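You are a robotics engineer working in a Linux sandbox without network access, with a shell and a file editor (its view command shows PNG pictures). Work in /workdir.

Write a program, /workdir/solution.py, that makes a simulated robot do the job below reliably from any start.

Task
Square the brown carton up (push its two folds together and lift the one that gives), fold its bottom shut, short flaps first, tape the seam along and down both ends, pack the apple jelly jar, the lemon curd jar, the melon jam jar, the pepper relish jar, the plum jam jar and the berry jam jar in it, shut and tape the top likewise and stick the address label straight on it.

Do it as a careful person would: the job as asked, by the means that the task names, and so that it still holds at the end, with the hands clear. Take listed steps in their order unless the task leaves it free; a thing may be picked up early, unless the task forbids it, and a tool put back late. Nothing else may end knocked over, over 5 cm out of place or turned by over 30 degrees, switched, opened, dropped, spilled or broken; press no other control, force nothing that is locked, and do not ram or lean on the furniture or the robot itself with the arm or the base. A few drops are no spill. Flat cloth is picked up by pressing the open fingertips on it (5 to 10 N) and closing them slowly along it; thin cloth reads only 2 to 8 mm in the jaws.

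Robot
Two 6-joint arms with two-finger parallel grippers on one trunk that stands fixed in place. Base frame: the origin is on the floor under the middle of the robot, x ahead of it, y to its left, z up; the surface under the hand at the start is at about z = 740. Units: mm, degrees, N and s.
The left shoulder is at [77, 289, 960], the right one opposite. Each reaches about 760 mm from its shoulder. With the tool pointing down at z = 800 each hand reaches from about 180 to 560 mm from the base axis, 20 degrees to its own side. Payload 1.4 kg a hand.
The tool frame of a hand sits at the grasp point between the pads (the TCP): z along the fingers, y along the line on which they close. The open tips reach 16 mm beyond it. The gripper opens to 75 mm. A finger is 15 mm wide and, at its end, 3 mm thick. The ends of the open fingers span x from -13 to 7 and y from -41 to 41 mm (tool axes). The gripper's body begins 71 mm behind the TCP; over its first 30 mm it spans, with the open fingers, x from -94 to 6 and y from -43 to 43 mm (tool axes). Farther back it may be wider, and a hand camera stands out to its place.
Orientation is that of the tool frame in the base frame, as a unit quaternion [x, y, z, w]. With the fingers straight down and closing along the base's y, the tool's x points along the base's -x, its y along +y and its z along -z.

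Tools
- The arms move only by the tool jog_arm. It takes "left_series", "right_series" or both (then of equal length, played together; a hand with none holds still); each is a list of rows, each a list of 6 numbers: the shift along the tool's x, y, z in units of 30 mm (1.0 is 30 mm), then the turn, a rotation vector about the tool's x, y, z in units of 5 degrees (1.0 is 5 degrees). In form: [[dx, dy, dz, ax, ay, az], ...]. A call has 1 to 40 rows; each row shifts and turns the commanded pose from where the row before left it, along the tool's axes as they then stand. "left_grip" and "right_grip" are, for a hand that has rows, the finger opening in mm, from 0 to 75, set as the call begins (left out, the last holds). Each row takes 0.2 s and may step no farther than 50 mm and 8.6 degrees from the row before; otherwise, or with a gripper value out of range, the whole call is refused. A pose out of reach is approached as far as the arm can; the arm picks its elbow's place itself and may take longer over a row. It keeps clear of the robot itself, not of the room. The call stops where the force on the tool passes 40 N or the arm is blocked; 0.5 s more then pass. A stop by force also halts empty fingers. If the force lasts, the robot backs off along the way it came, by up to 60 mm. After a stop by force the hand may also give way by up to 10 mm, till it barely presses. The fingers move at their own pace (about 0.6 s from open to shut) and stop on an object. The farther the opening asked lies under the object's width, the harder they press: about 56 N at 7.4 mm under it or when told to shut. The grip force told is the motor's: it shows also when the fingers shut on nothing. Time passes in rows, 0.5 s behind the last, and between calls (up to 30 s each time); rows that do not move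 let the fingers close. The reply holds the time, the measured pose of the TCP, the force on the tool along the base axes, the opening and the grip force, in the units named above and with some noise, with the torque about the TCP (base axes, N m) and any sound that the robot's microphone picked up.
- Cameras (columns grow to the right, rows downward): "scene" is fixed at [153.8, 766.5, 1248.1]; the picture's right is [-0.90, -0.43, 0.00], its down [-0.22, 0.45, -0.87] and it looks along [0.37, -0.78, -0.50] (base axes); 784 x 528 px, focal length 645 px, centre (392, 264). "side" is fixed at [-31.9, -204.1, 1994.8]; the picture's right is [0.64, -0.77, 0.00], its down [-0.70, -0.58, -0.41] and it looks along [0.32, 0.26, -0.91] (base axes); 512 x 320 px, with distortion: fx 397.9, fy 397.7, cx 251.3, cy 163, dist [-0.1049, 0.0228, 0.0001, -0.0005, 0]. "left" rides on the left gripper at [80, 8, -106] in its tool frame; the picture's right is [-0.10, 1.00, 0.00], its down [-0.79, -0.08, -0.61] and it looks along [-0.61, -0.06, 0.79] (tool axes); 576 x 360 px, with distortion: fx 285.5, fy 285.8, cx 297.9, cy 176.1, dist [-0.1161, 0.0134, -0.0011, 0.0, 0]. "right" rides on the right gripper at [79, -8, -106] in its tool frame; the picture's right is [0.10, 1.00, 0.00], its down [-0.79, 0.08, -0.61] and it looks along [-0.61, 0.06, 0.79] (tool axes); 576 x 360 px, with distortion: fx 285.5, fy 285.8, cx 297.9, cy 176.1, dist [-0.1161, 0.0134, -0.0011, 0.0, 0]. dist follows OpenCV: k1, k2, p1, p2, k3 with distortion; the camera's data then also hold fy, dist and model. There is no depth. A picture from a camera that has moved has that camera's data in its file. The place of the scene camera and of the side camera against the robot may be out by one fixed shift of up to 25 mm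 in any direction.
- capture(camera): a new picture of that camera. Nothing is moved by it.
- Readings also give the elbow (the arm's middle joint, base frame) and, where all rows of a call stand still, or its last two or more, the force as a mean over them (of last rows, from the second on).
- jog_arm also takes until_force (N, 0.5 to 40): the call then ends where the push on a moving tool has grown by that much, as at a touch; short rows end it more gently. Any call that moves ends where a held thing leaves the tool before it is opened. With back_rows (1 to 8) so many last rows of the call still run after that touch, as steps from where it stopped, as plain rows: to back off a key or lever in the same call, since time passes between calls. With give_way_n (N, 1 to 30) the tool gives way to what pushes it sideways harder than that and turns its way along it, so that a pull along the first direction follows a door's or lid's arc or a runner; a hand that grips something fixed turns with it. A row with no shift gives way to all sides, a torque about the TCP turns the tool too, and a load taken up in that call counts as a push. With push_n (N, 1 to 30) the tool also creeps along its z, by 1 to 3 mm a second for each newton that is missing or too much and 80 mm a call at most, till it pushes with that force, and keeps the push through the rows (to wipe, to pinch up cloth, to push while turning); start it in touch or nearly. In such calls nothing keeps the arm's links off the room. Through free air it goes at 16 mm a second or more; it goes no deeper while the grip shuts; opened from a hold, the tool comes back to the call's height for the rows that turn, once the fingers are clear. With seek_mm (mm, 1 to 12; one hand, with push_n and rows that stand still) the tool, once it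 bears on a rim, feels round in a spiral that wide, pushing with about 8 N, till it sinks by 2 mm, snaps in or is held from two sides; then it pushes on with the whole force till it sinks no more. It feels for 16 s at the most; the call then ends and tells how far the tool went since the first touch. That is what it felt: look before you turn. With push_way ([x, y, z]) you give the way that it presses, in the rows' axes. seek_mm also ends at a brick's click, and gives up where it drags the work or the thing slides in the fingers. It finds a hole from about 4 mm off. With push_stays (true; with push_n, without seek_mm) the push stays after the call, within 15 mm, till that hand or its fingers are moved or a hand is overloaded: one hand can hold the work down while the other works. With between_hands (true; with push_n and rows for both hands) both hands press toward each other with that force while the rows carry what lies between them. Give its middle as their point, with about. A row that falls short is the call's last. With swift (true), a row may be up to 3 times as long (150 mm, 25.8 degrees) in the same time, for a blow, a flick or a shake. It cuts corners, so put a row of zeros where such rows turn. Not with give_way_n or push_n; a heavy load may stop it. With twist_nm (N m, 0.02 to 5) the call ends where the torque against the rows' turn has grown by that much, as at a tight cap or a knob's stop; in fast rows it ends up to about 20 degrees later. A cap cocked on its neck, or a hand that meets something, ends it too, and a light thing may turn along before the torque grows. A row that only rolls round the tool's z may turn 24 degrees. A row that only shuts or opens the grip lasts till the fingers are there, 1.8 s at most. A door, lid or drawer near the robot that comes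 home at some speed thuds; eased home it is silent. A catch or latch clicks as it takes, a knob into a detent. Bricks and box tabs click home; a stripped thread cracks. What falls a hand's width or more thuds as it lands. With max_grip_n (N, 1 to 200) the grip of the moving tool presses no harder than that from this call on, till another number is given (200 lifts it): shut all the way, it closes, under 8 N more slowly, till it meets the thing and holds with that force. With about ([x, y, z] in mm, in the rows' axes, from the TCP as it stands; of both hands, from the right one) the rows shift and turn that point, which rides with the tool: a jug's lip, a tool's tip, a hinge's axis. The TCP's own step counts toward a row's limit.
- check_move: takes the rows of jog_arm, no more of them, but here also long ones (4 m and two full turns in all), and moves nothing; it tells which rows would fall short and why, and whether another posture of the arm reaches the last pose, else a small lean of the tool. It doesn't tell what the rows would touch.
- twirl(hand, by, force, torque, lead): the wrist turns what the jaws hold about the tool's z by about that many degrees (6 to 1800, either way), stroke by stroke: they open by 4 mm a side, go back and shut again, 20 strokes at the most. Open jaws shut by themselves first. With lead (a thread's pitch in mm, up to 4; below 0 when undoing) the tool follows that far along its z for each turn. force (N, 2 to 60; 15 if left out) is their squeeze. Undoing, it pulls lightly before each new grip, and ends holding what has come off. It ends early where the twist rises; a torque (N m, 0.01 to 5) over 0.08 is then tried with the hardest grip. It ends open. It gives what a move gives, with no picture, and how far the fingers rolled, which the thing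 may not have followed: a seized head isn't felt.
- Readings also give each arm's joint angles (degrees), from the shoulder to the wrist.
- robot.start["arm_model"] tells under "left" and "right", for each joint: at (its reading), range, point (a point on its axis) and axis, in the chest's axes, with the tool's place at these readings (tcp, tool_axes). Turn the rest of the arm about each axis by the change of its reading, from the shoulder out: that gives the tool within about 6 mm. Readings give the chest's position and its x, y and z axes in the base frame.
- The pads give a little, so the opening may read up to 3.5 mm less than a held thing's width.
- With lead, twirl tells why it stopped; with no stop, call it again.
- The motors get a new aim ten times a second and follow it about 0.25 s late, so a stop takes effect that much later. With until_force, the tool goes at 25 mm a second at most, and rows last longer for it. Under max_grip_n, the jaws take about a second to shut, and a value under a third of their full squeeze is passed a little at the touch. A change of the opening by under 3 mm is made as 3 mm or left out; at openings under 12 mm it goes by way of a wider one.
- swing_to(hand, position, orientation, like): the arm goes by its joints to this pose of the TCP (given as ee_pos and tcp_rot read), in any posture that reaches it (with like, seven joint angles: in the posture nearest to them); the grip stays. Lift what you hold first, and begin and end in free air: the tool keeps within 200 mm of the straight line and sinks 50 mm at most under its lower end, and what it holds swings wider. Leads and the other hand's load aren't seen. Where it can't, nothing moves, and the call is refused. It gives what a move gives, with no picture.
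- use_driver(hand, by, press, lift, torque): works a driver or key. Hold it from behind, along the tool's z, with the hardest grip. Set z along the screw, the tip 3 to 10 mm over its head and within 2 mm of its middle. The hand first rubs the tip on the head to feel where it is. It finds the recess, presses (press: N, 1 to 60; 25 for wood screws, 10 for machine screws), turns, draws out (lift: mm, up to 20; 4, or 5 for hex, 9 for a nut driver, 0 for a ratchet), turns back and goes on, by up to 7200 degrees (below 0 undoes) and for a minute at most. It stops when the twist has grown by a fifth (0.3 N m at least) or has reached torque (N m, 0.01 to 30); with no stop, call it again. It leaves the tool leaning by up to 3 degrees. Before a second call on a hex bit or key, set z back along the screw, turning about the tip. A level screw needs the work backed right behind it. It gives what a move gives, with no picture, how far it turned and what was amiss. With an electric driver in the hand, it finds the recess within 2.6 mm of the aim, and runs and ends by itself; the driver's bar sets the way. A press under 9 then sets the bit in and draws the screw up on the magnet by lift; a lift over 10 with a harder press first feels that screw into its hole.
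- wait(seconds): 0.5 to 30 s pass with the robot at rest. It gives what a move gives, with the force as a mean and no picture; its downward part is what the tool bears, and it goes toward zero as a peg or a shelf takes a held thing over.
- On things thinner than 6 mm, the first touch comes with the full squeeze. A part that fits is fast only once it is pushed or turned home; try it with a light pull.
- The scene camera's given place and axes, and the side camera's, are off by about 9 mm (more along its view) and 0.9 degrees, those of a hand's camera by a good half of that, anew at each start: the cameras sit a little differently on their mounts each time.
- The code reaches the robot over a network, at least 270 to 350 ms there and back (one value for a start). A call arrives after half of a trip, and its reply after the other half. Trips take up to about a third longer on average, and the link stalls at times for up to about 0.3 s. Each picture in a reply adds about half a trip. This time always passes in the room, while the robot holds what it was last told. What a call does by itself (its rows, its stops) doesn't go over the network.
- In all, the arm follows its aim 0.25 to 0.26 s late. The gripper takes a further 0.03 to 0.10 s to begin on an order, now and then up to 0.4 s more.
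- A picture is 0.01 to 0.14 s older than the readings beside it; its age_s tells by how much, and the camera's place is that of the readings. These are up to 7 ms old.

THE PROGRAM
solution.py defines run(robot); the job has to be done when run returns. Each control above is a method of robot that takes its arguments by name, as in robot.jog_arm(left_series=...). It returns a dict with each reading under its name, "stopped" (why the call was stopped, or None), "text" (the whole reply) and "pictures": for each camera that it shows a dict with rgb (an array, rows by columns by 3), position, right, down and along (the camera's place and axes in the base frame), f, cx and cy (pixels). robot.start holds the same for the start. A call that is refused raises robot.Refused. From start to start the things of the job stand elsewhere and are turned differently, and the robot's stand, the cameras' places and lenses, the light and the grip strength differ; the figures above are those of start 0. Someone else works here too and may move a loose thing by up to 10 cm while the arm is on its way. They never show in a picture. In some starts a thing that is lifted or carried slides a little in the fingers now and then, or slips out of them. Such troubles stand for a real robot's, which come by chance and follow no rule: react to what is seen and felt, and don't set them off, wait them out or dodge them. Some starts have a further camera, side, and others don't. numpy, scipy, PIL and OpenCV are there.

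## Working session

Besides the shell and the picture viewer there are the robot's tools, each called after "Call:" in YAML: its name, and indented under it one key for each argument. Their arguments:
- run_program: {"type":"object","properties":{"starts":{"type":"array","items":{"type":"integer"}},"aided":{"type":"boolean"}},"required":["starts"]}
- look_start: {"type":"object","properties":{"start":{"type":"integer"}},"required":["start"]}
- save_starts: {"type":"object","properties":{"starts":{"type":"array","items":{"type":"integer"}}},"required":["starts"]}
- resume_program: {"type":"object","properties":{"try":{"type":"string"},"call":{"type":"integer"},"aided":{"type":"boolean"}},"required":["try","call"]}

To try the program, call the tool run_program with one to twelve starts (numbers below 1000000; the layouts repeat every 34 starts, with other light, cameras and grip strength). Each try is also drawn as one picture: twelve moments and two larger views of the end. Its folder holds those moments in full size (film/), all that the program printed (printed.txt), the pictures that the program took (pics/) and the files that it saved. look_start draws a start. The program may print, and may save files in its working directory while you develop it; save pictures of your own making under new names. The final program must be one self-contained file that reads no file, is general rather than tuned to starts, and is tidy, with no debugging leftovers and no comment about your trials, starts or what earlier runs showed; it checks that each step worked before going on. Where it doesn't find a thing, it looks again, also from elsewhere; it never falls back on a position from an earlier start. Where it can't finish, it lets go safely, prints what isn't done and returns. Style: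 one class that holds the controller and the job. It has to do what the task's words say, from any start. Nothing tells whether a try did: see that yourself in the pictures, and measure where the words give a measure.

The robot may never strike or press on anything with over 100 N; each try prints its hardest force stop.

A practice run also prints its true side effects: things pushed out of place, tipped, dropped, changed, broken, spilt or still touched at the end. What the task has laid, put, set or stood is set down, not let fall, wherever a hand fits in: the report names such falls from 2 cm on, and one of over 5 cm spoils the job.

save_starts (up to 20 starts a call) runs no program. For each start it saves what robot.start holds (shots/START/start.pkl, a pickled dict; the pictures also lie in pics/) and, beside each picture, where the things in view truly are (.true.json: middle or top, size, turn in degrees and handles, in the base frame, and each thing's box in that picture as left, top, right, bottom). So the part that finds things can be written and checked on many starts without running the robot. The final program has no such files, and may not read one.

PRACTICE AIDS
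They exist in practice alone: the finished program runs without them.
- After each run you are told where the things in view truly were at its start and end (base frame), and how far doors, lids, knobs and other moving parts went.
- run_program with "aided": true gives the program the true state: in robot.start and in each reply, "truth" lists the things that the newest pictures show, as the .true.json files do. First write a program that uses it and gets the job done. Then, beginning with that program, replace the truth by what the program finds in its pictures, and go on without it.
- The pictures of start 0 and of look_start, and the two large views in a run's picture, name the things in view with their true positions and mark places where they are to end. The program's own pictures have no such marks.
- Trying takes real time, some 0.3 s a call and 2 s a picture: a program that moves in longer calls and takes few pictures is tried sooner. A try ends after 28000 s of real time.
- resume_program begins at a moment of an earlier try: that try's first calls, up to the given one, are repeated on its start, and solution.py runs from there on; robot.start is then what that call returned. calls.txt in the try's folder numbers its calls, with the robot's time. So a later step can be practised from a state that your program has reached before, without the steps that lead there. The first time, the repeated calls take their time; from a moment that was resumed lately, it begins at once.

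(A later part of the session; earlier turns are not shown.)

```bash
cd /workdir; cat src/60_jars.py src/80_job.py
```

```text
    # ------------------------------------------------------------ carrying

    def take(self, hand, name, widths, weight=0, centre=NONE, balls=()):
        """Shut the fingers on a thing whose width lies between two, and from now on reckon with its load."""
        self.require(np.linalg.norm(self.miss(hand)) < 13, f"the {hand} hand's fingers did not get about the {name}")
        opening = self.grip(hand, max(widths[0] - 5, 0), max_grip_n=200)
        self.require(widths[0] < opening < widths[1], f"the {hand} hand missed the {name}")
        self.holding, self.load[hand], self.carried[hand] = name, (weight, centre), np.reshape(balls, (-1, 4))
        self.taken = hand, self.way[hand], opening

    def release(self, hand, opening):
        self.holding, self.load[hand], self.carried[hand] = None, (0.0, NONE), np.zeros((0, 4))
        self.grip(hand, opening, max_grip_n=200)

    def set_down(self, hand, way):
        """Lower what is held till something bears it, and no longer press on it."""
        self.go(hand, raised(way, 8), step=10)
        self.load[hand] = (0.0, NONE)
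        self.go(hand, raised(way, -2), step=5)
        if self.miss(hand)[2] > 5:
            self.go(hand, raised(self.way[hand], self.miss(hand)[2] - 3))

    def bring_down(self, hand, way):
        """Carry what is held to a place on the table. If it has swung down in the fingers, a looser grip lets it swing back."""
        self.travel(hand, raised(way, 20))
        if self.miss(hand)[2] > 12:
            self.grip(hand, 0, max_grip_n=5)
            self.rest(hand)
        self.settle(hand)
        self.set_down(hand, way)

    def strokes(self, hand, name, path, contact, opening):
        """Ways for fingertips to go with a point of a thing through places (x, y, yaw), each as far as
        it can, the longest first. Open fingers turn with the thing."""
        room, strokes = self.room(hand, opening, [name, "table"]), []
        for azimuth, tilt in product(range(-180, 180, 20), (0, 15, 28)):
            ways = (place(at * (1, 1, 0) + rz(at[2]) @ contact, lean(azimuth + at[2] * bool(opening), tilt)) for at in path)
            strokes.append(list(takewhile(lambda way: room(way, raised(way, 50)) > 8, ways)))
        return sorted(filter(len, strokes), key=lambda ways: -len(ways) - room(ways[0], ways[-1]) / 10)[:12]

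    def slide(self, name, path, top, span, weight):
        """Press on top of a thing and slide it along a path: with both hands, span apart, if they
        can, else with one. Gives the place reached."""
        path = np.array(list(takewhile(lambda at: abs(at[2] - path[0, 2]) < 64, path)))
        across = rz(-(path[0, 2] + path[-1, 2]) / 2) @ Y * span / 2

        def length(pair):
            """For how many steps two strokes keep the arms apart, and a little more the wider apart they are."""
            gaps = (gap(*(self.arm(h, self.reach(h, way)[0], hand_balls(h, 0)) for h, way in zip(HANDS, ways))) for ways in zip(*pair))
            gaps = list(takewhile(lambda apart: apart > 22, gaps))
            return len(gaps) + min([*gaps, 45]) / 50
        pair = max(product(*(self.strokes(h, name, path, Z * top + across * SIDE[h], 0) for h in HANDS)), key=length, default=())
        if length(pair) >= min(len(path), 6):
            strokes, opening = {hand: ways[:int(length(pair))] for hand, ways in zip(HANDS, pair)}, 0
        else:
            singles = [(hand, ways) for hand, offset in product(HANDS, (NONE, X, -X, Y, -Y))
                       for ways in self.strokes(hand, name, path, Z * top + offset * span / 4, 75)[:1]]
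            self.require(singles, "cannot slide the carton")
            strokes, opening = dict([max(singles, key=lambda single: len(single[1]))]), 75
        for hand in sorted(HANDS, key=lambda h: -np.linalg.norm(self.way[h].p - self.parking[h].p)):
            self.travel(hand, raised(strokes[hand][0], 45) if hand in strokes else self.parking[hand], grip=opening)
        self.settle(*strokes)
        depths = self.feel({hand: ways[0]._replace(force=-5 * Z) for hand, ways in strokes.items()})
        self.require(max(map(abs, depths.values())) < 11, "the fingers did not come down on the carton")
        press, drag = (8 + weight / 2) / len(strokes), (8 + 1.5 * weight) / 4 / len(strokes)

        def dragging(hand, way, toward):
            return raised(way, -depths[hand])._replace(force=unit(toward * (1, 1, 0) + 0.5 * Z) * (drag, drag, 0) - press * Z)
        self.move({hand: [dragging(hand, b, b.p - a.p) for a, b in zip(ways[:1] + ways, ways)]
                   for hand, ways in strokes.items()}, step=16, rest=2)
        for _ in range(2):
            short = {h: (ways[-1].p + ways[-1].R @ TIP - self.point(h)) * (1, 1, 0) for h, ways in strokes.items()}
            self.move({h: [dragging(h, raised(self.shifted(h, 0.7 * by), depths[h]), by)] for h, by in short.items()}, rest=2)
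        self.move({hand: [self.shifted(hand, NONE), self.shifted(hand, 50 * Z)] for hand in strokes})
        return path[min(map(len, strokes.values())) - 1]

    # ------------------------------------------------------------ the jars

    def jar_hold(self, hand, name, spot, tilt, height):
        """The roomiest way to hold a jar that stands on a spot, with its room."""
        room = self.room(hand, WIDE, [name])
        ways = [on_jar(spot, azimuth, tilt, height) for azimuth in range(-180, 180, 10)]
        return max(((room(way, over(way), raised(way, 60)), way) for way in ways), key=lambda result: result[0])

    def draw_nearer(self, hand, name):
        """Draw a jar that is pinched at arm's length over the table, and let it go."""
        back = -45 * unit(self.way[hand].R[:, 2] * (1, 1, 0))
        self.go(hand, self.shifted(hand, back), step=5)
        self.places[name] = self.places[name] + 0.8 * back
        self.release(hand, WIDE)

    def pick_jar(self, hand, name, tilt, height):
        self.approach(hand, name, lambda spot: over(self.jar_hold(hand, name, spot, tilt, height)[1]), WIDE)
        way = place(vec(*self.places[name][:2], height), self.way[hand].R, at=self.way[hand].at)
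        self.go(hand, over(way, 0.7), over(way, 0.42), step=10, exact=True)
        self.go(hand, way, step=6, exact=True)
        if tilt > 60 and 24 < self.grip(hand, 18, max_grip_n=20) < 47:
            self.draw_nearer(hand, name)
            raise self.Failed(f"the fingertips only caught the near side of the {name}")
        middle = way.at + way.R.T @ Z * ((TABLE + JAR_TOP) / 2 - height)
        self.take(hand, name, (45, 55), JAR_WEIGHT, middle, [*middle, 33])
        self.go(hand, raised(way, 25), step=10)

    def free_spots(self, name, xs, ys):
        """Spots on the table where a jar has room, those nearest to the right arm first."""
        obstacles, edge = self.obstacles([name, "table"]), self.places["table edge"][0]
        return sorted((vec(x, y, 0) for y, x in product(ys, xs)
                       if x > edge + 42 and block_gap(vec([x, y, JAR_TOP, 26]), obstacles) > 22), key=stretch)

    def jar_move(self, name):
        """A hand, a tilt and a way point that bring a jar aside, or else nearer; None if there is none."""
        first, count = max(self.places["table edge"][0] + 45, 280), len(self.jars_in_the_way())
        aside = self.free_spots(name, first + np.arange(3) * 84, ASIDE - np.arange(5) * 84)
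        aside = aside[:count][::-1] + aside[count:count + 2]
        nearer = [spot for spot in self.free_spots(name, range(420, 601, 45), range(-300, 1, 50))
                  if stretch(spot) < stretch(self.places[name]) - 30]
        for least, (hand, spots) in product((6, 0, -6), (("right", aside), ("right", nearer), ("left", nearer))):
            tilts = [tilt for tilt in (10, 25, 40, -15, 50, 56, 63, 65)
                     if self.jar_hold(hand, name, self.places[name], tilt, CARRY_HEIGHT)[0] > least]
            for spot, tilt in product(spots, tilts):
                room, way = self.jar_hold(hand, name, spot, tilt, CARRY_HEIGHT)
                if room > least:
                    return hand, tilt, way
        return None

    def jars_in_the_way(self):
        names = [name for name in JAR_HUES if self.places[name][1] > ASIDE + 25]
        return sorted(names, key=lambda name: stretch(self.places[name]))

    def clear_table(self):
        """Stand the jars at the side, and fetch those behind the carton once that has been drawn nearer."""
        for _ in range(14):
            waiting = self.jars_in_the_way()
            if not waiting:
                return
            name, move = next(((name, move) for name in waiting if (move := self.jar_move(name))), (None, None))
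            if not move:
                self.slide_flat(self.turning_room)
                self.require(any(map(self.jar_move, waiting)), f"cannot reach the {waiting[0]}")
                continue
            hand, tilt, way = move
            self.park(OTHER[hand])
            self.pick_jar(hand, name, tilt, CARRY_HEIGHT)
            self.travel(hand, raised(way, 25))
            self.set_down(hand, way)
            self.places[name] = vec(*(way.p + way.R @ way.at)[:2], 0)
            self.release(hand, 64)
            self.go(hand, over(way))
            if not self.locate(name, self.look(hand), 24):
                self.seek(hand, name)
        raise self.Failed("the jars do not stay aside")

    def pack(self):
        for slot in SLOTS[len(self.packed):]:
            name = max((name for name in JAR_HUES if name not in self.packed), key=lambda name: stretch(self.places[name]) / 50
                       + min(self.jar_hold("right", name, self.places[name], slot.tilt, slot.hold)[0], 6))
            self.shift(self.packing_ease)
            self.pick_jar("right", name, slot.tilt, slot.hold)
            above, entry, *inside, down = into_slot(self.carton, slot)
            self.travel("right", above)
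            self.go("right", entry, exact=True)
            self.go("right", *inside, step=10, exact=True)
            self.set_down("right", down)
            self.packed.append(name)
            del self.places[name]
            self.release("right", 60)
            self.go("right", *inside[::-1], entry, above, step=10)

    # ------------------------------------------------------------ the job

    def steps(self):
        def shutting(end):
            return [(f"fold the {end}'s right flap", lambda: self.fold_short_flap(RIGHT)),
                    (f"fold the {end}'s left flap", lambda: self.fold_short_flap(LEFT)),
                    (f"fold the {end}'s long flaps", self.fold_long_flaps),
                    (f"tack the {end}", self.tack),
                    (f"tape the {end}", self.tape)]
        return [("find the things", self.survey),
                ("move the jars aside", self.clear_table),
                ("square the carton up", self.square_up),
                ("stand the carton up", self.stand_up),
                ("lay the tape gun ready", self.ready_gun),
                *shutting("bottom"),
                ("tip the carton over", self.tip_over),
                ("set the carton upright", self.set_upright),
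                ("pack the jars", self.pack),
                *shutting("top"),
                ("put the tape gun back", self.return_gun),
                ("make room for the label", self.make_room_for_label),
                ("stick the label on", self.stick_label),
                ("draw the hands back", lambda: self.park(*HANDS))]

    def put_back(self):
        """After a trouble, take a jar or the gun back to where it was; if it has slipped out, note where."""
        for hand in HANDS:
            self.anchor(hand)
        if self.holding in ("gun", *JAR_HUES):
            hand, way, width = self.taken
            self.rest(hand)
            if abs(self.opening(hand) - width) < 4:
                self.bring_down(hand, way)
            else:
                self.places[self.holding] = vec(*self.point(hand, self.load[hand][1])[:2], self.places[self.holding][2])

    def withdraw(self):
        """Let go and take both hands away."""
        for hand in HANDS:
            self.release(hand, min(self.opening(hand) + 12, WIDE))
            if np.linalg.norm(self.way[hand].p - self.parking[hand].p) > 30:
                ways = [way for way in (backed(self.way[hand], 45), raised(backed(self.way[hand], 45), 35)) if self.reach(hand, way)[1] > 2]
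                with suppress(self.Failed):
                    self.go(hand, self.way[hand], *ways, step=10)
                if np.linalg.norm(self.miss(hand)) > 20:
                    self.anchor(hand)
        self.park(*HANDS)

    def work(self):
        """Do the steps in turn, each with a few tries; tell what is left if one cannot be done."""
        steps, troubles = self.steps(), []
        while steps and len(troubles) < 8:
            try:
                if troubles:
                    self.put_back()
                    self.withdraw()
                steps[0][1]()
                steps, troubles = steps[1:], []
            except (self.Failed, self.robot.Refused) as trouble:
                self.note("TROUBLE", steps[0][0], trouble)
                troubles.append(trouble)
        if steps:
            print(f"Stopped: {troubles[-1]}. Not done: " + "; ".join(text for text, _ in steps) + ".")
            for wind_up in (self.put_back, self.withdraw):
                with suppress(self.Failed, self.robot.Refused):
                    wind_up()


def run(robot):
    Packer(robot).work()
```

```bash
cd /workdir; cat src/40_motion.py src/70_shutting.py
```

```text
class Packer:
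    """The controller of both arms and the packing job."""

    class Failed(Exception):
        """A step that could not be done."""

    def __init__(self, robot):
        self.robot = robot
        self.reading = robot.start
        self.error = {h: np.zeros(len(ARM_SPREAD)) for h in HANDS}
        self.error["scene"] = np.zeros(6)
        self.load = {h: (0.0, NONE) for h in HANDS}
        self.sense = {h: np.zeros(6) for h in HANDS}
        self.trim = {h: np.zeros(6) for h in HANDS}
        self.holding = self.taken = None
        self.carried = {h: np.zeros((0, 4)) for h in HANDS}
        self.places, self.parking, self.packed, self.sounds = {"clutter": NONE}, {}, [], []
        self.carton = self.gun_home = None
        self.gains = {camera: white_balance(robot.start["pictures"][camera]["rgb"]) for camera in self.error}
        self.aim, self.meant, self.way, self.seat = {}, {}, {}, {}
        for hand in HANDS:
            self.resync(hand)
            (p, R), (eye, axes) = self.pose(hand), camera_pose(robot.start["pictures"][hand])
            self.seat[hand] = (R.T @ (eye - p), R.T @ axes)

    def note(self, *words):
        pass

    def require(self, condition, otherwise):
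        if not condition:
            raise self.Failed(otherwise)

    # ------------------------------------------------------------ where the hands are

    def joints(self, hand):
        R = Rotation.from_quat(self.reading[hand + "_tcp_rot"]).as_matrix()
        return inverse(hand, np.array(self.reading[hand + "_ee_pos"]), R)[0]

    def opening(self, hand):
        return self.reading[hand + "_opening"]

    def burden(self, hand, q, force=NONE, at=TIP):
        """Joint torques for what the hand carries and for the force that it exerts."""
        weight, centre = self.load[hand]
        return torques(hand, q, weight * Z, centre) + torques(hand, q, force, at)

    def links(self, hand, q):
        """The angles of the links when the motors read q."""
        way = self.way.get(hand, Way(NONE, DOWN))
        return q + droop(hand, q, self.burden(hand, q, way.force, way.at)) - PLAY * self.sense[hand]

    def pose(self, hand):
        """The TCP's true pose, as far as it is known."""
        return true_pose(hand, self.links(hand, self.joints(hand)), self.error[hand])

    def point(self, hand, at=TIP):
        p, R = self.pose(hand)
        return p + R @ at

    def resync(self, hand):
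        """After a call that fell short the arm's aim is where it stands."""
        self.aim[hand] = self.meant[hand] = self.joints(hand)
        self.trim[hand] = np.zeros(6)
        self.way.pop(hand, None)
        self.way[hand] = Way(*self.pose(hand))

    def anchor(self, hand):
        """Give an arm a fresh aim where it stands, whatever it was last told."""
        self.resync(hand)
        aim = self.aims_along(hand, [self.way[hand]])[0]
        p, R = forward(hand, aim)
        with suppress(self.robot.Refused):
            self.reading = self.robot.swing_to(hand=hand, position=p.tolist(), like=list(self.reading[hand + "_joint angles"]),
                                               orientation=Rotation.from_matrix(R).as_quat().tolist())
            self.aim[hand] = aim

    def solve(self, hand, way):
        """The joint readings at which the hand truly is at a way point."""
        q = true_inverse(hand, way.p, way.R, self.error[hand])
        return q - droop(hand, q, self.burden(hand, q, way.force, way.at))

    # ------------------------------------------------------------ moving

    def aims_along(self, hand, ways):
        """Joint aims that make up for the arm's give and friction along a path."""
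        aims = []
        for way in ways:
            q = self.solve(hand, way)
            step = (q - self.meant[hand]) / 0.25
            self.sense[hand] = np.clip(self.sense[hand] + step, -1, 1)
            self.meant[hand], self.way[hand] = q, way
            lead = GIVE * self.burden(hand, q, way.force, way.at) + (FRICTION + PLAY) * self.sense[hand]
            aims.append(q + lead + self.trim[hand])
        return aims

    def rows(self, hand, start, aims):
        p, R = forward(hand, start)
        rows = []
        for q in aims:
            p1, R1 = forward(hand, q)
            rows.append(np.r_[R.T @ (p1 - p) / 30, turn_of(R.T @ R1) / 5])
            p, R = p1, R1
        return np.array(rows)

    def play(self, aims, grip=None, rest=1, **options):
        """Run series of joint aims; fails where the robot stops or stays well short."""
        series = {h: [self.aim[h]] for h in aims}
        for k in range(max(len(a) for a in aims.values()) + rest):
            goal = {h: np.clip(a[min(k, len(a) - 1)], LOW + 0.5, HIGH - 0.5) for h, a in aims.items()}
            sizes = np.array([self.rows(h, series[h][-1], [goal[h]])[0] for h in aims])
            shift, swing = np.linalg.norm(sizes.reshape(-1, 2, 3), axis=2).max(0) * (30, 5)
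            count = 1 + int(max(shift / 45, swing / 8))
            for h in aims:
                series[h] += list(np.linspace(series[h][-1], goal[h], count + 1)[1:])
        for first in range(1, min(map(len, series.values())), 40):
            call = {h + "_grip": float(opening) for h, opening in (grip or {}).items()}
            for h in aims:
                part = series[h][first:first + 40]
                call[h + "_series"] = self.rows(h, self.aim[h], part).tolist()
                self.aim[h] = part[-1]
            self.reading = self.robot.jog_arm(**call, **options)
            self.sounds += re.findall(r"\w+", " ".join(re.findall(r"heard: (.*)", self.reading["text"])))
            why = self.reading["stopped"] or ""
            if "held thing left" in why and not self.holding:
                first += int(re.search(r"row (\d+)", why)[1]) - 1
                rest_of_way = {h: series[h][first:] if h in aims else [self.aim[h]] for h in HANDS}
                self.aim = {h: self.joints(h) for h in HANDS}
                return self.play(rest_of_way, grip, 0)
            if why:
                for h in HANDS:
                    self.resync(h)
                raise self.Failed(why)
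        if "out of reach" in self.reading["text"]:
            self.require(all(np.linalg.norm(self.miss(h)) < 28 for h in aims), "a place was out of reach")

    def move(self, paths, step=20, swing=5, **options):
        """Take one hand or both along straight pieces through way points, in step."""
        fine = {h: [self.way[h]] for h in paths}
        for k in range(max(len(p) for p in paths.values())):
            legs = {h: (fine[h][-1], p[min(k, len(p) - 1)]) for h, p in paths.items()}
            count = 1 + int(max(max(np.linalg.norm(b.p - a.p) / step,
                                    np.linalg.norm(turn_of(a.R.T @ b.R)) / swing,
                                    np.linalg.norm(b.force - a.force) / 3) for a, b in legs.values()))
            for h, (a, b) in legs.items():
                fine[h] += [blend(a, b, (i + 1) / count) for i in range(count)]
        self.play({h: self.aims_along(h, fine[h][1:]) for h in paths}, **options)

    def settle(self, *hands):
        """Bring hands in free air the last millimetres to their way points."""
        for near_enough in (2, 2.5, 7):
            aims = {}
            for h in hands:
                off = np.linalg.norm(self.miss(h))
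                self.require(off < 28, f"the {h} hand is held up")
                if off < near_enough:
                    continue
                short = np.clip(self.meant[h] + PLAY * self.sense[h] - self.joints(h), -5, 5)
                short[np.abs(short) < 0.12] = 0
                sense = np.where(short == 0, self.sense[h], np.sign(short))
                self.trim[h] = np.clip(self.trim[h] + 0.4 * short, -3, 3)
                aims[h] = [self.aim[h] + short + 0.8 * FRICTION * (sense - self.sense[h])]
                self.sense[h] = sense
            if not aims:
                break
            self.play(aims, rest=2)

    def go(self, hand, *ways, grip=None, exact=False, **options):
        self.move({hand: ways}, grip=None if grip is None else {hand: grip}, rest=2 if exact else 1, **options)
        if exact:
            self.settle(hand)

    def grip(self, hand, opening, **options):
        self.play({hand: [self.aim[hand]]}, grip={hand: opening}, rest=3, **options)
        return self.opening(hand)

    def rest(self, hand):
        self.play({hand: [self.aim[hand]]}, rest=1)

    def heard(self, *kinds):
        """The sounds of these kinds since this was last asked."""
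        sounds, self.sounds = self.sounds, []
        return [sound for sound in sounds if sound in kinds]

    def shifted(self, hand, by):
        return self.way[hand]._replace(p=self.way[hand].p + by, force=NONE)

    def miss(self, hand):
        """From where the hand is meant to be to where it is."""
        way = self.way[hand]
        return self.point(hand, way.at) - way.p - way.R @ way.at

    def feel(self, ways, tries=2):
        """Press hands on surfaces with their way points' forces; gives how far beyond these the surfaces lie."""
        depths = dict.fromkeys(ways, 0.0)
        for _ in range(tries):
            self.move({h: [w._replace(p=w.p + unit(w.force) * depths[h])] for h, w in ways.items()}, step=5, rest=2)
            depths = {h: depths[h] + self.miss(h) @ unit(w.force) for h, w in ways.items()}
        return depths

    # ------------------------------------------------------------ keeping clear

    def reach(self, hand, way):
        """The arm's posture at a way point, and how many degrees it keeps from its limits."""
        return inverse(hand, way.p - self.error[hand][FOOT], way.R)

    def posture(self, hand):
        return self.reach(hand, self.way[hand])[0]

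    def arm(self, hand, q, balls):
        return arm_balls(hand, q, balls) + (*self.error[hand][FOOT], 0)

    def arm_now(self, hand):
        return self.arm(hand, self.posture(hand), self.balls(hand))

    def balls(self, hand, opening=None):
        opening = self.opening(hand) if opening is None else opening
        return np.vstack([hand_balls(hand, opening), self.carried[hand]])

    def obstacles(self, but=()):
        things = {name: placed_blocks(KINDS[name].solid, vec(x, y, 0), rz(yaw)) for name, (x, y, yaw) in self.places.items()}
        things.update(table=[TABLE_TOP], carton=carton_blocks(self.carton) if self.carton else [])
        return stacked(ROBOT_BODY + [b for name, blocks in things.items() if name not in but for b in blocks])

    def clearance(self, hand, opening=None, but=()):
        """A function that tells how far a posture of the arm keeps from everything else."""
        other = OTHER[hand]
        balls, beside, blocks = self.balls(hand, opening), self.arm_now(other), self.obstacles([*but, self.holding])

        def clearance(q):
            arm = self.arm(hand, q, balls)
            return min(np.inf if other in but else gap(arm, beside),
                       gap(arm[:len(balls)], arm[-4:]), block_gap(arm[:-3], blocks))
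        return clearance

    def room(self, hand, opening, but=()):
        """A function that tells how much room, in reach and among things, a hand has at way points."""
        clearance = self.clearance(hand, opening, [*but, OTHER[hand]])

        def room(*ways):
            postures, margins = zip(*(self.reach(hand, way) for way in ways))
            reach = min(margins)
            return min(CLEAR, 2 * reach, *(map(clearance, postures) if reach > 0 else ())) + min(reach, 30) / 20
        return room

    def room_for(self, blocks, but=()):
        """How far blocks on the table keep from the things there."""
        points = block_shape(blocks, 25).points
        return min(CLEAR, block_gap(np.column_stack([points, 0 * points[:, 0]]), self.obstacles([*but, "table"])))

    def travel(self, hand, way, grip=None, exact=False):
        """Take a hand to a way point round whatever is known to be in the way."""
        goal, margin = self.reach(hand, way)
        self.require(margin > -5, f"the {hand} hand cannot reach its place")
        above = [self.reach(hand, raised(backed(end, back), up)) for end in (self.way[hand], way)
                 for up, back in ((40, 0), (90, 0), (150, 0), (220, 0), (0, 50), (40, 50), (90, 100))]
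        clearance = self.clearance(hand, max(self.opening(hand), grip or 0))
        path = route(self.posture(hand), goal, clearance, [q for q, left in above if left > -20])
        self.require(path is not None, f"there is no free way for the {hand} hand")
        ways = []
        for a, b in zip(path, path[1:]):
            count = 1 + int(np.abs(b - a) @ vec(1, 1, 1, 0.6, 0.6, 0.6) / 8)
            poses = [forward(hand, q) for q in np.linspace(a, b, count + 1)[[*range(1, count + 1), count]]]
            ways += [Way(p + self.error[hand][FOOT], R) for p, R in poses]
        self.play({hand: self.aims_along(hand, ways[:-2] + [way])}, rest=2 if exact else 1,
                  grip=None if grip is None else {hand: grip})
        if exact:
            self.settle(hand)


    # ------------------------------------------------------------ folding the flaps

    def nip(self, hand, way):
        self.travel(hand, backed(way, 45), grip=32, exact=True)
        self.go(hand, way, step=8)
        self.take(hand, "carton's flap", (0.7, 5))

    def fold_short_flap(self, flap):
        """One hand holds the front flap; the other pushes the carton square and the short flap well in."""
        hand, holder = HANDS[flap], HANDS[1 - flap]
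        self.track("right", *(self.carton._replace(corner=corner) for corner in (45, 60, 75, 88) if abs(corner - self.carton.corner) > 8))
        self.park(hand)
        self.nip(holder, nip_front(holder, self.carton))
        if goal := self.better_place(self.shutting_ease):
            self.tow(holder, goal)
        square = sheared(self.carton, 90)

        def pushing(corner, fold, push=0, squaring=0, off=0):
            """With two fingertips on it, the flap and its wall stay in line with the hand."""
            return on_flap(sheared(square, corner), flap, fold, np.interp(fold, (0, 90), (45, 24)), 62,
                           np.interp(fold, (30, 60), (-16, 0)), off, push, -square.axes[:, 0] * squaring)
        first = min(self.carton.corner, 90)
        self.travel(hand, pushing(first, 0, off=30), grip=48, exact=True)
        self.carton = sheared(square, max(first, 72))
        self.go(hand, pushing(first, 0, 1), pushing(max(first, 65), 4, 2), pushing(max(first, 78), 8, 2.5), step=6)
        self.go(hand, pushing(90, 15, 3), pushing(90, 30, 3.5), step=3)
        self.go(hand, pushing(90, 50, 4), pushing(90, 70, 4, 1), step=5)
        for squaring in (2, 4, 0, 5.5, -2):
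            self.go(hand, pushing(90, 82, 4, squaring), pushing(90, 100, 4, squaring), step=6)
            reached = self.miss(hand)[2] < 10 and np.linalg.norm(self.miss(hand)) < 18
            if reached:
                self.go(hand, pushing(90, 112, 4, 1), pushing(90, 124, 4), step=6)
                break
        self.go(hand, *(pushing(90, fold) for fold in (100, 85, 70, 50, 30)), pushing(90, 20, off=30), step=8)
        self.release(holder, 32)
        self.go(holder, backed(self.way[holder], 50))
        self.carton = folded(square, flap, 66) if reached else self.carton
        self.require(reached, "a short flap does not go down")

    def hold_short_flaps(self):
        """The left hand presses the left flap down, and the right one's open fingers take over both short flaps."""
        carton = self.carton
        holding = [on_flap(carton, LEFT, fold, 64, 30, 15, off, push, slant=20)
                   for fold, off, push in ((45, 25, 0), (60, 0, 0), (80, 0, 3), (90, 0, 5))]
        self.travel("left", holding[0], grip=0, exact=True)
        self.go("left", *holding[1:], step=6)
        self.travel("right", on_short_flaps(carton, 80, 18), grip=75)
        self.go("right", on_short_flaps(carton, 50, 15), exact=True)
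        self.go("right", *(on_short_flaps(carton, *stage) for stage in ((24, 9, 1), (13, 4, 2.5), (3, 0, 4))), step=5)
        self.carton = folded(folded(carton, LEFT, 85), RIGHT, 85)
        self.go("left", self.shifted("left", (0, 10, 15)), self.shifted("left", (0, 70, 45)), step=10)

    def fold_front_flap(self):
        """While the left hand holds the carton, the right one leaves the short flaps and pushes the front flap down."""
        carton, hold, (e, n, _) = self.carton, self.way["left"], self.carton.axes.T

        def pushing(fold, push=0, off=0):
            return on_flap(carton, FRONT, fold, np.interp(fold, (0, 90), (35, 22)), 62, -30, off, push)
        self.go("right", on_short_flaps(carton, 20), on_short_flaps(carton, 105, 15))
        self.go("right", raised(pushing(0, off=22), 38), pushing(0, off=22), grip=50, exact=True)

        def push(*stages, more=1.0):
            """Harder pushes come with a pull that squares the carton, which frees the short flaps' edges."""
            ways = [pushing(*stage) for stage in stages]
            ways = [way._replace(force=way.force * more + e * (more - 1) * 4) for way in ways]
            self.move({"right": ways, "left": [hold._replace(force=hold.force - 0.8 * way.force * (1, 1, 0)) for way in ways]}, step=6)
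            return self.miss("right") @ n > -17 and self.miss("right")[2] < 10
        for more in (1, 1.4, 1.9):
            if push((0, 1), (8, 3), (18, 5.5), (30, 7), (42, 6.5), more=more) and push((65, 8), (80, 8), (92, 9)):
                break
            push((30, 0, 12), (5, 0, 15))
        else:
            raise self.Failed("the front flap does not go down")
        push((70, 2), (45,), (40, 0, 25))
        self.carton = folded(carton, FRONT, 49)

    def fold_long_flaps(self):
        """The left hand turns the back flap over the short ones and holds the carton by it, till
        the right one has folded the front flap and holds both shut."""
        self.shift(self.shutting_ease, 2)
        front, back = np.maximum(self.carton.upper[FRONT:], 6)
        if front < 25:
            self.hold_short_flaps()
        self.nip("left", nip_back(self.carton, back))
        self.go("left", *(nip_back(self.carton, fold, fold / 28) for fold in np.linspace(back, 75, 7)), nip_back(self.carton, 86, 7), step=6)
        self.carton = folded(self.carton, BACK, 45)
        if front < 25:
            self.fold_front_flap()
        self.carton = folded(self.carton, BACK, 86)
        self.track("right")
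        carton = self.carton
        self.travel("right", raised(on_long_flaps(carton, 45), 28), grip=44, exact=True)
        self.go("right", *(on_long_flaps(carton, *stage) for stage in ((48, 0), (58, 3), (66, 6), (74, 8))), step=5)
        self.go("left", nip_back(carton, 75))
        self.release("left", 14)
        self.go("left", backed(self.way["left"], 50))
        self.go("right", on_long_flaps(carton, 82, 11), on_long_flaps(carton, 90, 14), step=5)
        self.carton = carton._replace(upper=vec(89, 89, 50, 50))
        self.require(abs(self.miss("right")[2] - 6) < 8 and np.linalg.norm(self.miss("right")) < 26, "the long flaps do not go down")

    # ------------------------------------------------------------ taping

    def take_gun(self, grasp):
        self.approach("left", "gun", lambda gun: raised(on_gun(gun, grasp), 75), 75)
        way = on_gun(self.places["gun"], grasp)
        self.go("left", raised(way, 45), way, step=10, exact=True)
        self.take("left", "gun", (17, 27), 3.8, grasp.R.T @ (vec(20, 0, GUN_MIDDLE) - grasp.p),
                  moved(GUN_BALLS, -grasp.R.T @ grasp.p, grasp.R.T))
        self.go("left", raised(way, 20), step=8)

    def put_gun(self, gun, grasp):
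        way = on_gun(gun, grasp)
        self.bring_down("left", way)
        self.places["gun"] = gun
        self.release("left", WIDE)
        self.go("left", raised(way, 75))

    def move_gun(self, goal):
        """Lay the gun in another place, held as suits both places."""
        room = self.room("left", 75, ["gun", "table"])
        self.park("right")
        grasp = max(GUN_CARRIES, key=lambda grasp: min(10, room(*(raised(on_gun(gun, grasp), up) for up in (0, 75)
                                                                  for gun in (self.places["gun"], goal)))))
        self.take_gun(grasp)
        self.put_gun(goal, grasp)

    def ready_gun(self):
        """See that the gun lies where the left hand can take it the way it is used, away from the carton."""
        self.seek("left", "gun")
        if self.gun_home is None:
            self.gun_home = self.places["gun"]
        room, edge = self.room("left", 75, ["gun", "table"]), self.places["table edge"][0]
        hub = vec(*self.gun_home[:2], 0) + rz(self.gun_home[2]) @ HUB
        beside = np.vstack([moved(hand_balls("left", 50), *clasp("left", vec(390, -20, 815), 0, roll, 30)[:2]) for roll in (-30, 60)])

        def merit(gun):
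            ways = [raised(on_gun(gun, grasp), up) for grasp in (GUN_CARRIES[0], GUN_USE) for up in (0, 75)]
            blocks = placed_blocks(KINDS["gun"].solid, vec(*gun[:2], 0), rz(gun[2]))
            return min(room(*ways), self.room_for(blocks, ["gun"]), 12) + min(block_gap(beside, stacked(blocks)), CLEAR) / 10
        guns = [vec(*(vec(x, y, 0) - rz(yaw) @ HUB)[:2], yaw) for x, y, yaw in
                product(np.arange(edge + 70, 580, 30), hub[1] - np.arange(0, 100, 30), range(-100, -19, 10))]
        gun = max(guns, key=lambda gun: merit(gun) - np.linalg.norm(gun - self.gun_home) / 200)
        if merit(self.places["gun"]) < merit(gun) - 6:
            self.move_gun(gun)

    def return_gun(self):
        for _ in range(3):
            self.seek("left", "gun")
            off = self.places["gun"] - self.gun_home
            if np.linalg.norm(off[:2]) < 22 and abs(wrap(off[2])) < 12:
                return
            self.move_gun(self.gun_home)
        raise self.Failed("the gun does not go back to its place")

    def roll_on_top(self, start, end, step):
        """Press the roller on the seam and draw it along; gives how much lower than thought the seam ended."""
        carton = self.carton
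        sunk = self.feel({"left": rolling(carton, start, ON_TOP, 18, -3 * Z)})["left"]
        self.require(abs(sunk) < 15, "the gun did not come down on the seam")
        self.go("left", *(rolling(carton, along, ON_TOP - sunk, 18, -5.5 * Z) for along in (start, end)), step=step)
        lower = sunk - self.miss("left")[2]
        self.go("left", rolling(carton, end - 4, ON_TOP - sunk + 2, 18))
        return np.clip(lower, -6, 9)

    def roll_on_end(self, hand, heights, slope, hold):
        """Press the roller on the end wall at that hand's side and draw it along, while the right hand
        holds the carton. False if the roller did not bear on the wall."""
        carton, side = self.carton, SIDE[hand]

        def press(up, push, deeper=0):
            way = rolling(carton, -side * (ON_END - deeper), up, slope, X * side * push)
            self.move({"left": [way], "right": [hold._replace(force=hold.force - way.force / 2)]}, step=2.7)
            return side * self.miss("left") @ carton.axes[:, 0]
        deeper, push = np.clip(press(heights[0], 1.5), 0, 8), 4.2 + self.weight() / 10
        bears = press(heights[0], push, deeper) < 16
        if bears:
            press(heights[1], push, deeper)
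        press(heights[1] if bears else heights[0], 0, deeper)
        return bears

    def tack(self):
        """A short strip of tape keeps the long flaps shut when the right hand leaves them."""
        if not self.way["right"].force.any():
            self.ready_gun()
            self.fold_long_flaps()
        self.take_gun(GUN_USE)
        carton = self.carton
        self.travel("left", rolling(carton, -220, 110, 15))
        self.go("left", rolling(carton, -150, 105, 18), rolling(carton, -20, 88, 18), exact=True)
        self.heard()
        self.roll_on_top(-20, -88, 4)
        self.go("left", rolling(carton, -110, 80, 18), rolling(carton, -240, 90, 15), step=8)
        self.require(len(self.heard("rip")) > 1, "the tape does not stick")
        self.go("right", on_long_flaps(carton, 90), raised(on_long_flaps(carton, 90), 70), step=8)
        self.carton = carton._replace(upper=np.full(4, 90.0))

    def tape(self):
        """One strip up the right end, along the seam and down the left end. Tape rips off
        the roll for as long as it sticks, and snaps where the strip ends."""
        if self.holding:
            self.track("right")
        else:
            self.ready_gun()
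            self.shift(self.shutting_ease, 2)
            self.take_gun(GUN_USE)
        carton = self.carton
        self.travel("right", on_front_edge(carton, 25), grip=0, exact=True)
        sunk = self.feel({"right": on_front_edge(carton, 0, -3 * Z)})["right"]
        self.require(abs(sunk) < 12, "the hand did not come down on the carton")
        hold = on_front_edge(carton, -sunk, (self.weight() / 5 - 11.3) * Z)
        self.go("right", hold)
        self.go("left", *(rolling(carton, *stage) for stage in ((-150, 100, 15, NONE, 15), (0, 95, 15, NONE, 15), (140, 84, 20),
                                                                (140, 55, 16), (136, 2, 15))), exact=True)
        self.heard()
        sticks = self.roll_on_end("right", (2, 42), 15, hold) and self.heard("rip", "snap")[-2:] == ["rip"] * 2
        if not self.packed:  # the empty carton turns a little under that push
            carton = self.carton = changed(carton, np.r_[-1, 1.5, 1.5, np.zeros(5)])
        self.go("left", rolling(carton, 128, 74, 17), rolling(carton, 100, 74, 18), step=5)
        lower, along_seam = self.roll_on_top(97, -88, 5.5), []
        for up in (36 - lower, 27 - lower):
            self.go("left", rolling(carton, -105, 75, 25), rolling(carton, -130, 70, 40), rolling(carton, -132, up, 50), step=5, exact=True)
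            along_seam += self.heard("rip", "snap")
            if bears := self.roll_on_end("left", (up, -lower), 50, hold):
                break
        self.note("tape", sticks, along_seam, bears, self.sounds)
        sticks = sticks and len(along_seam) > 3 and "snap" not in along_seam and bears and self.heard("rip", "snap")[:2] == ["rip"] * 2
        self.go("left", rolling(carton, -230, 30, 30), rolling(carton, -260, 110, 15), step=10)
        self.go("right", on_front_edge(carton, 0), on_front_edge(carton, 60), step=8)
        self.park("right")
        self.put_gun(self.places["gun"], GUN_USE)
        self.require(sticks, "the tape does not stick all along")
```

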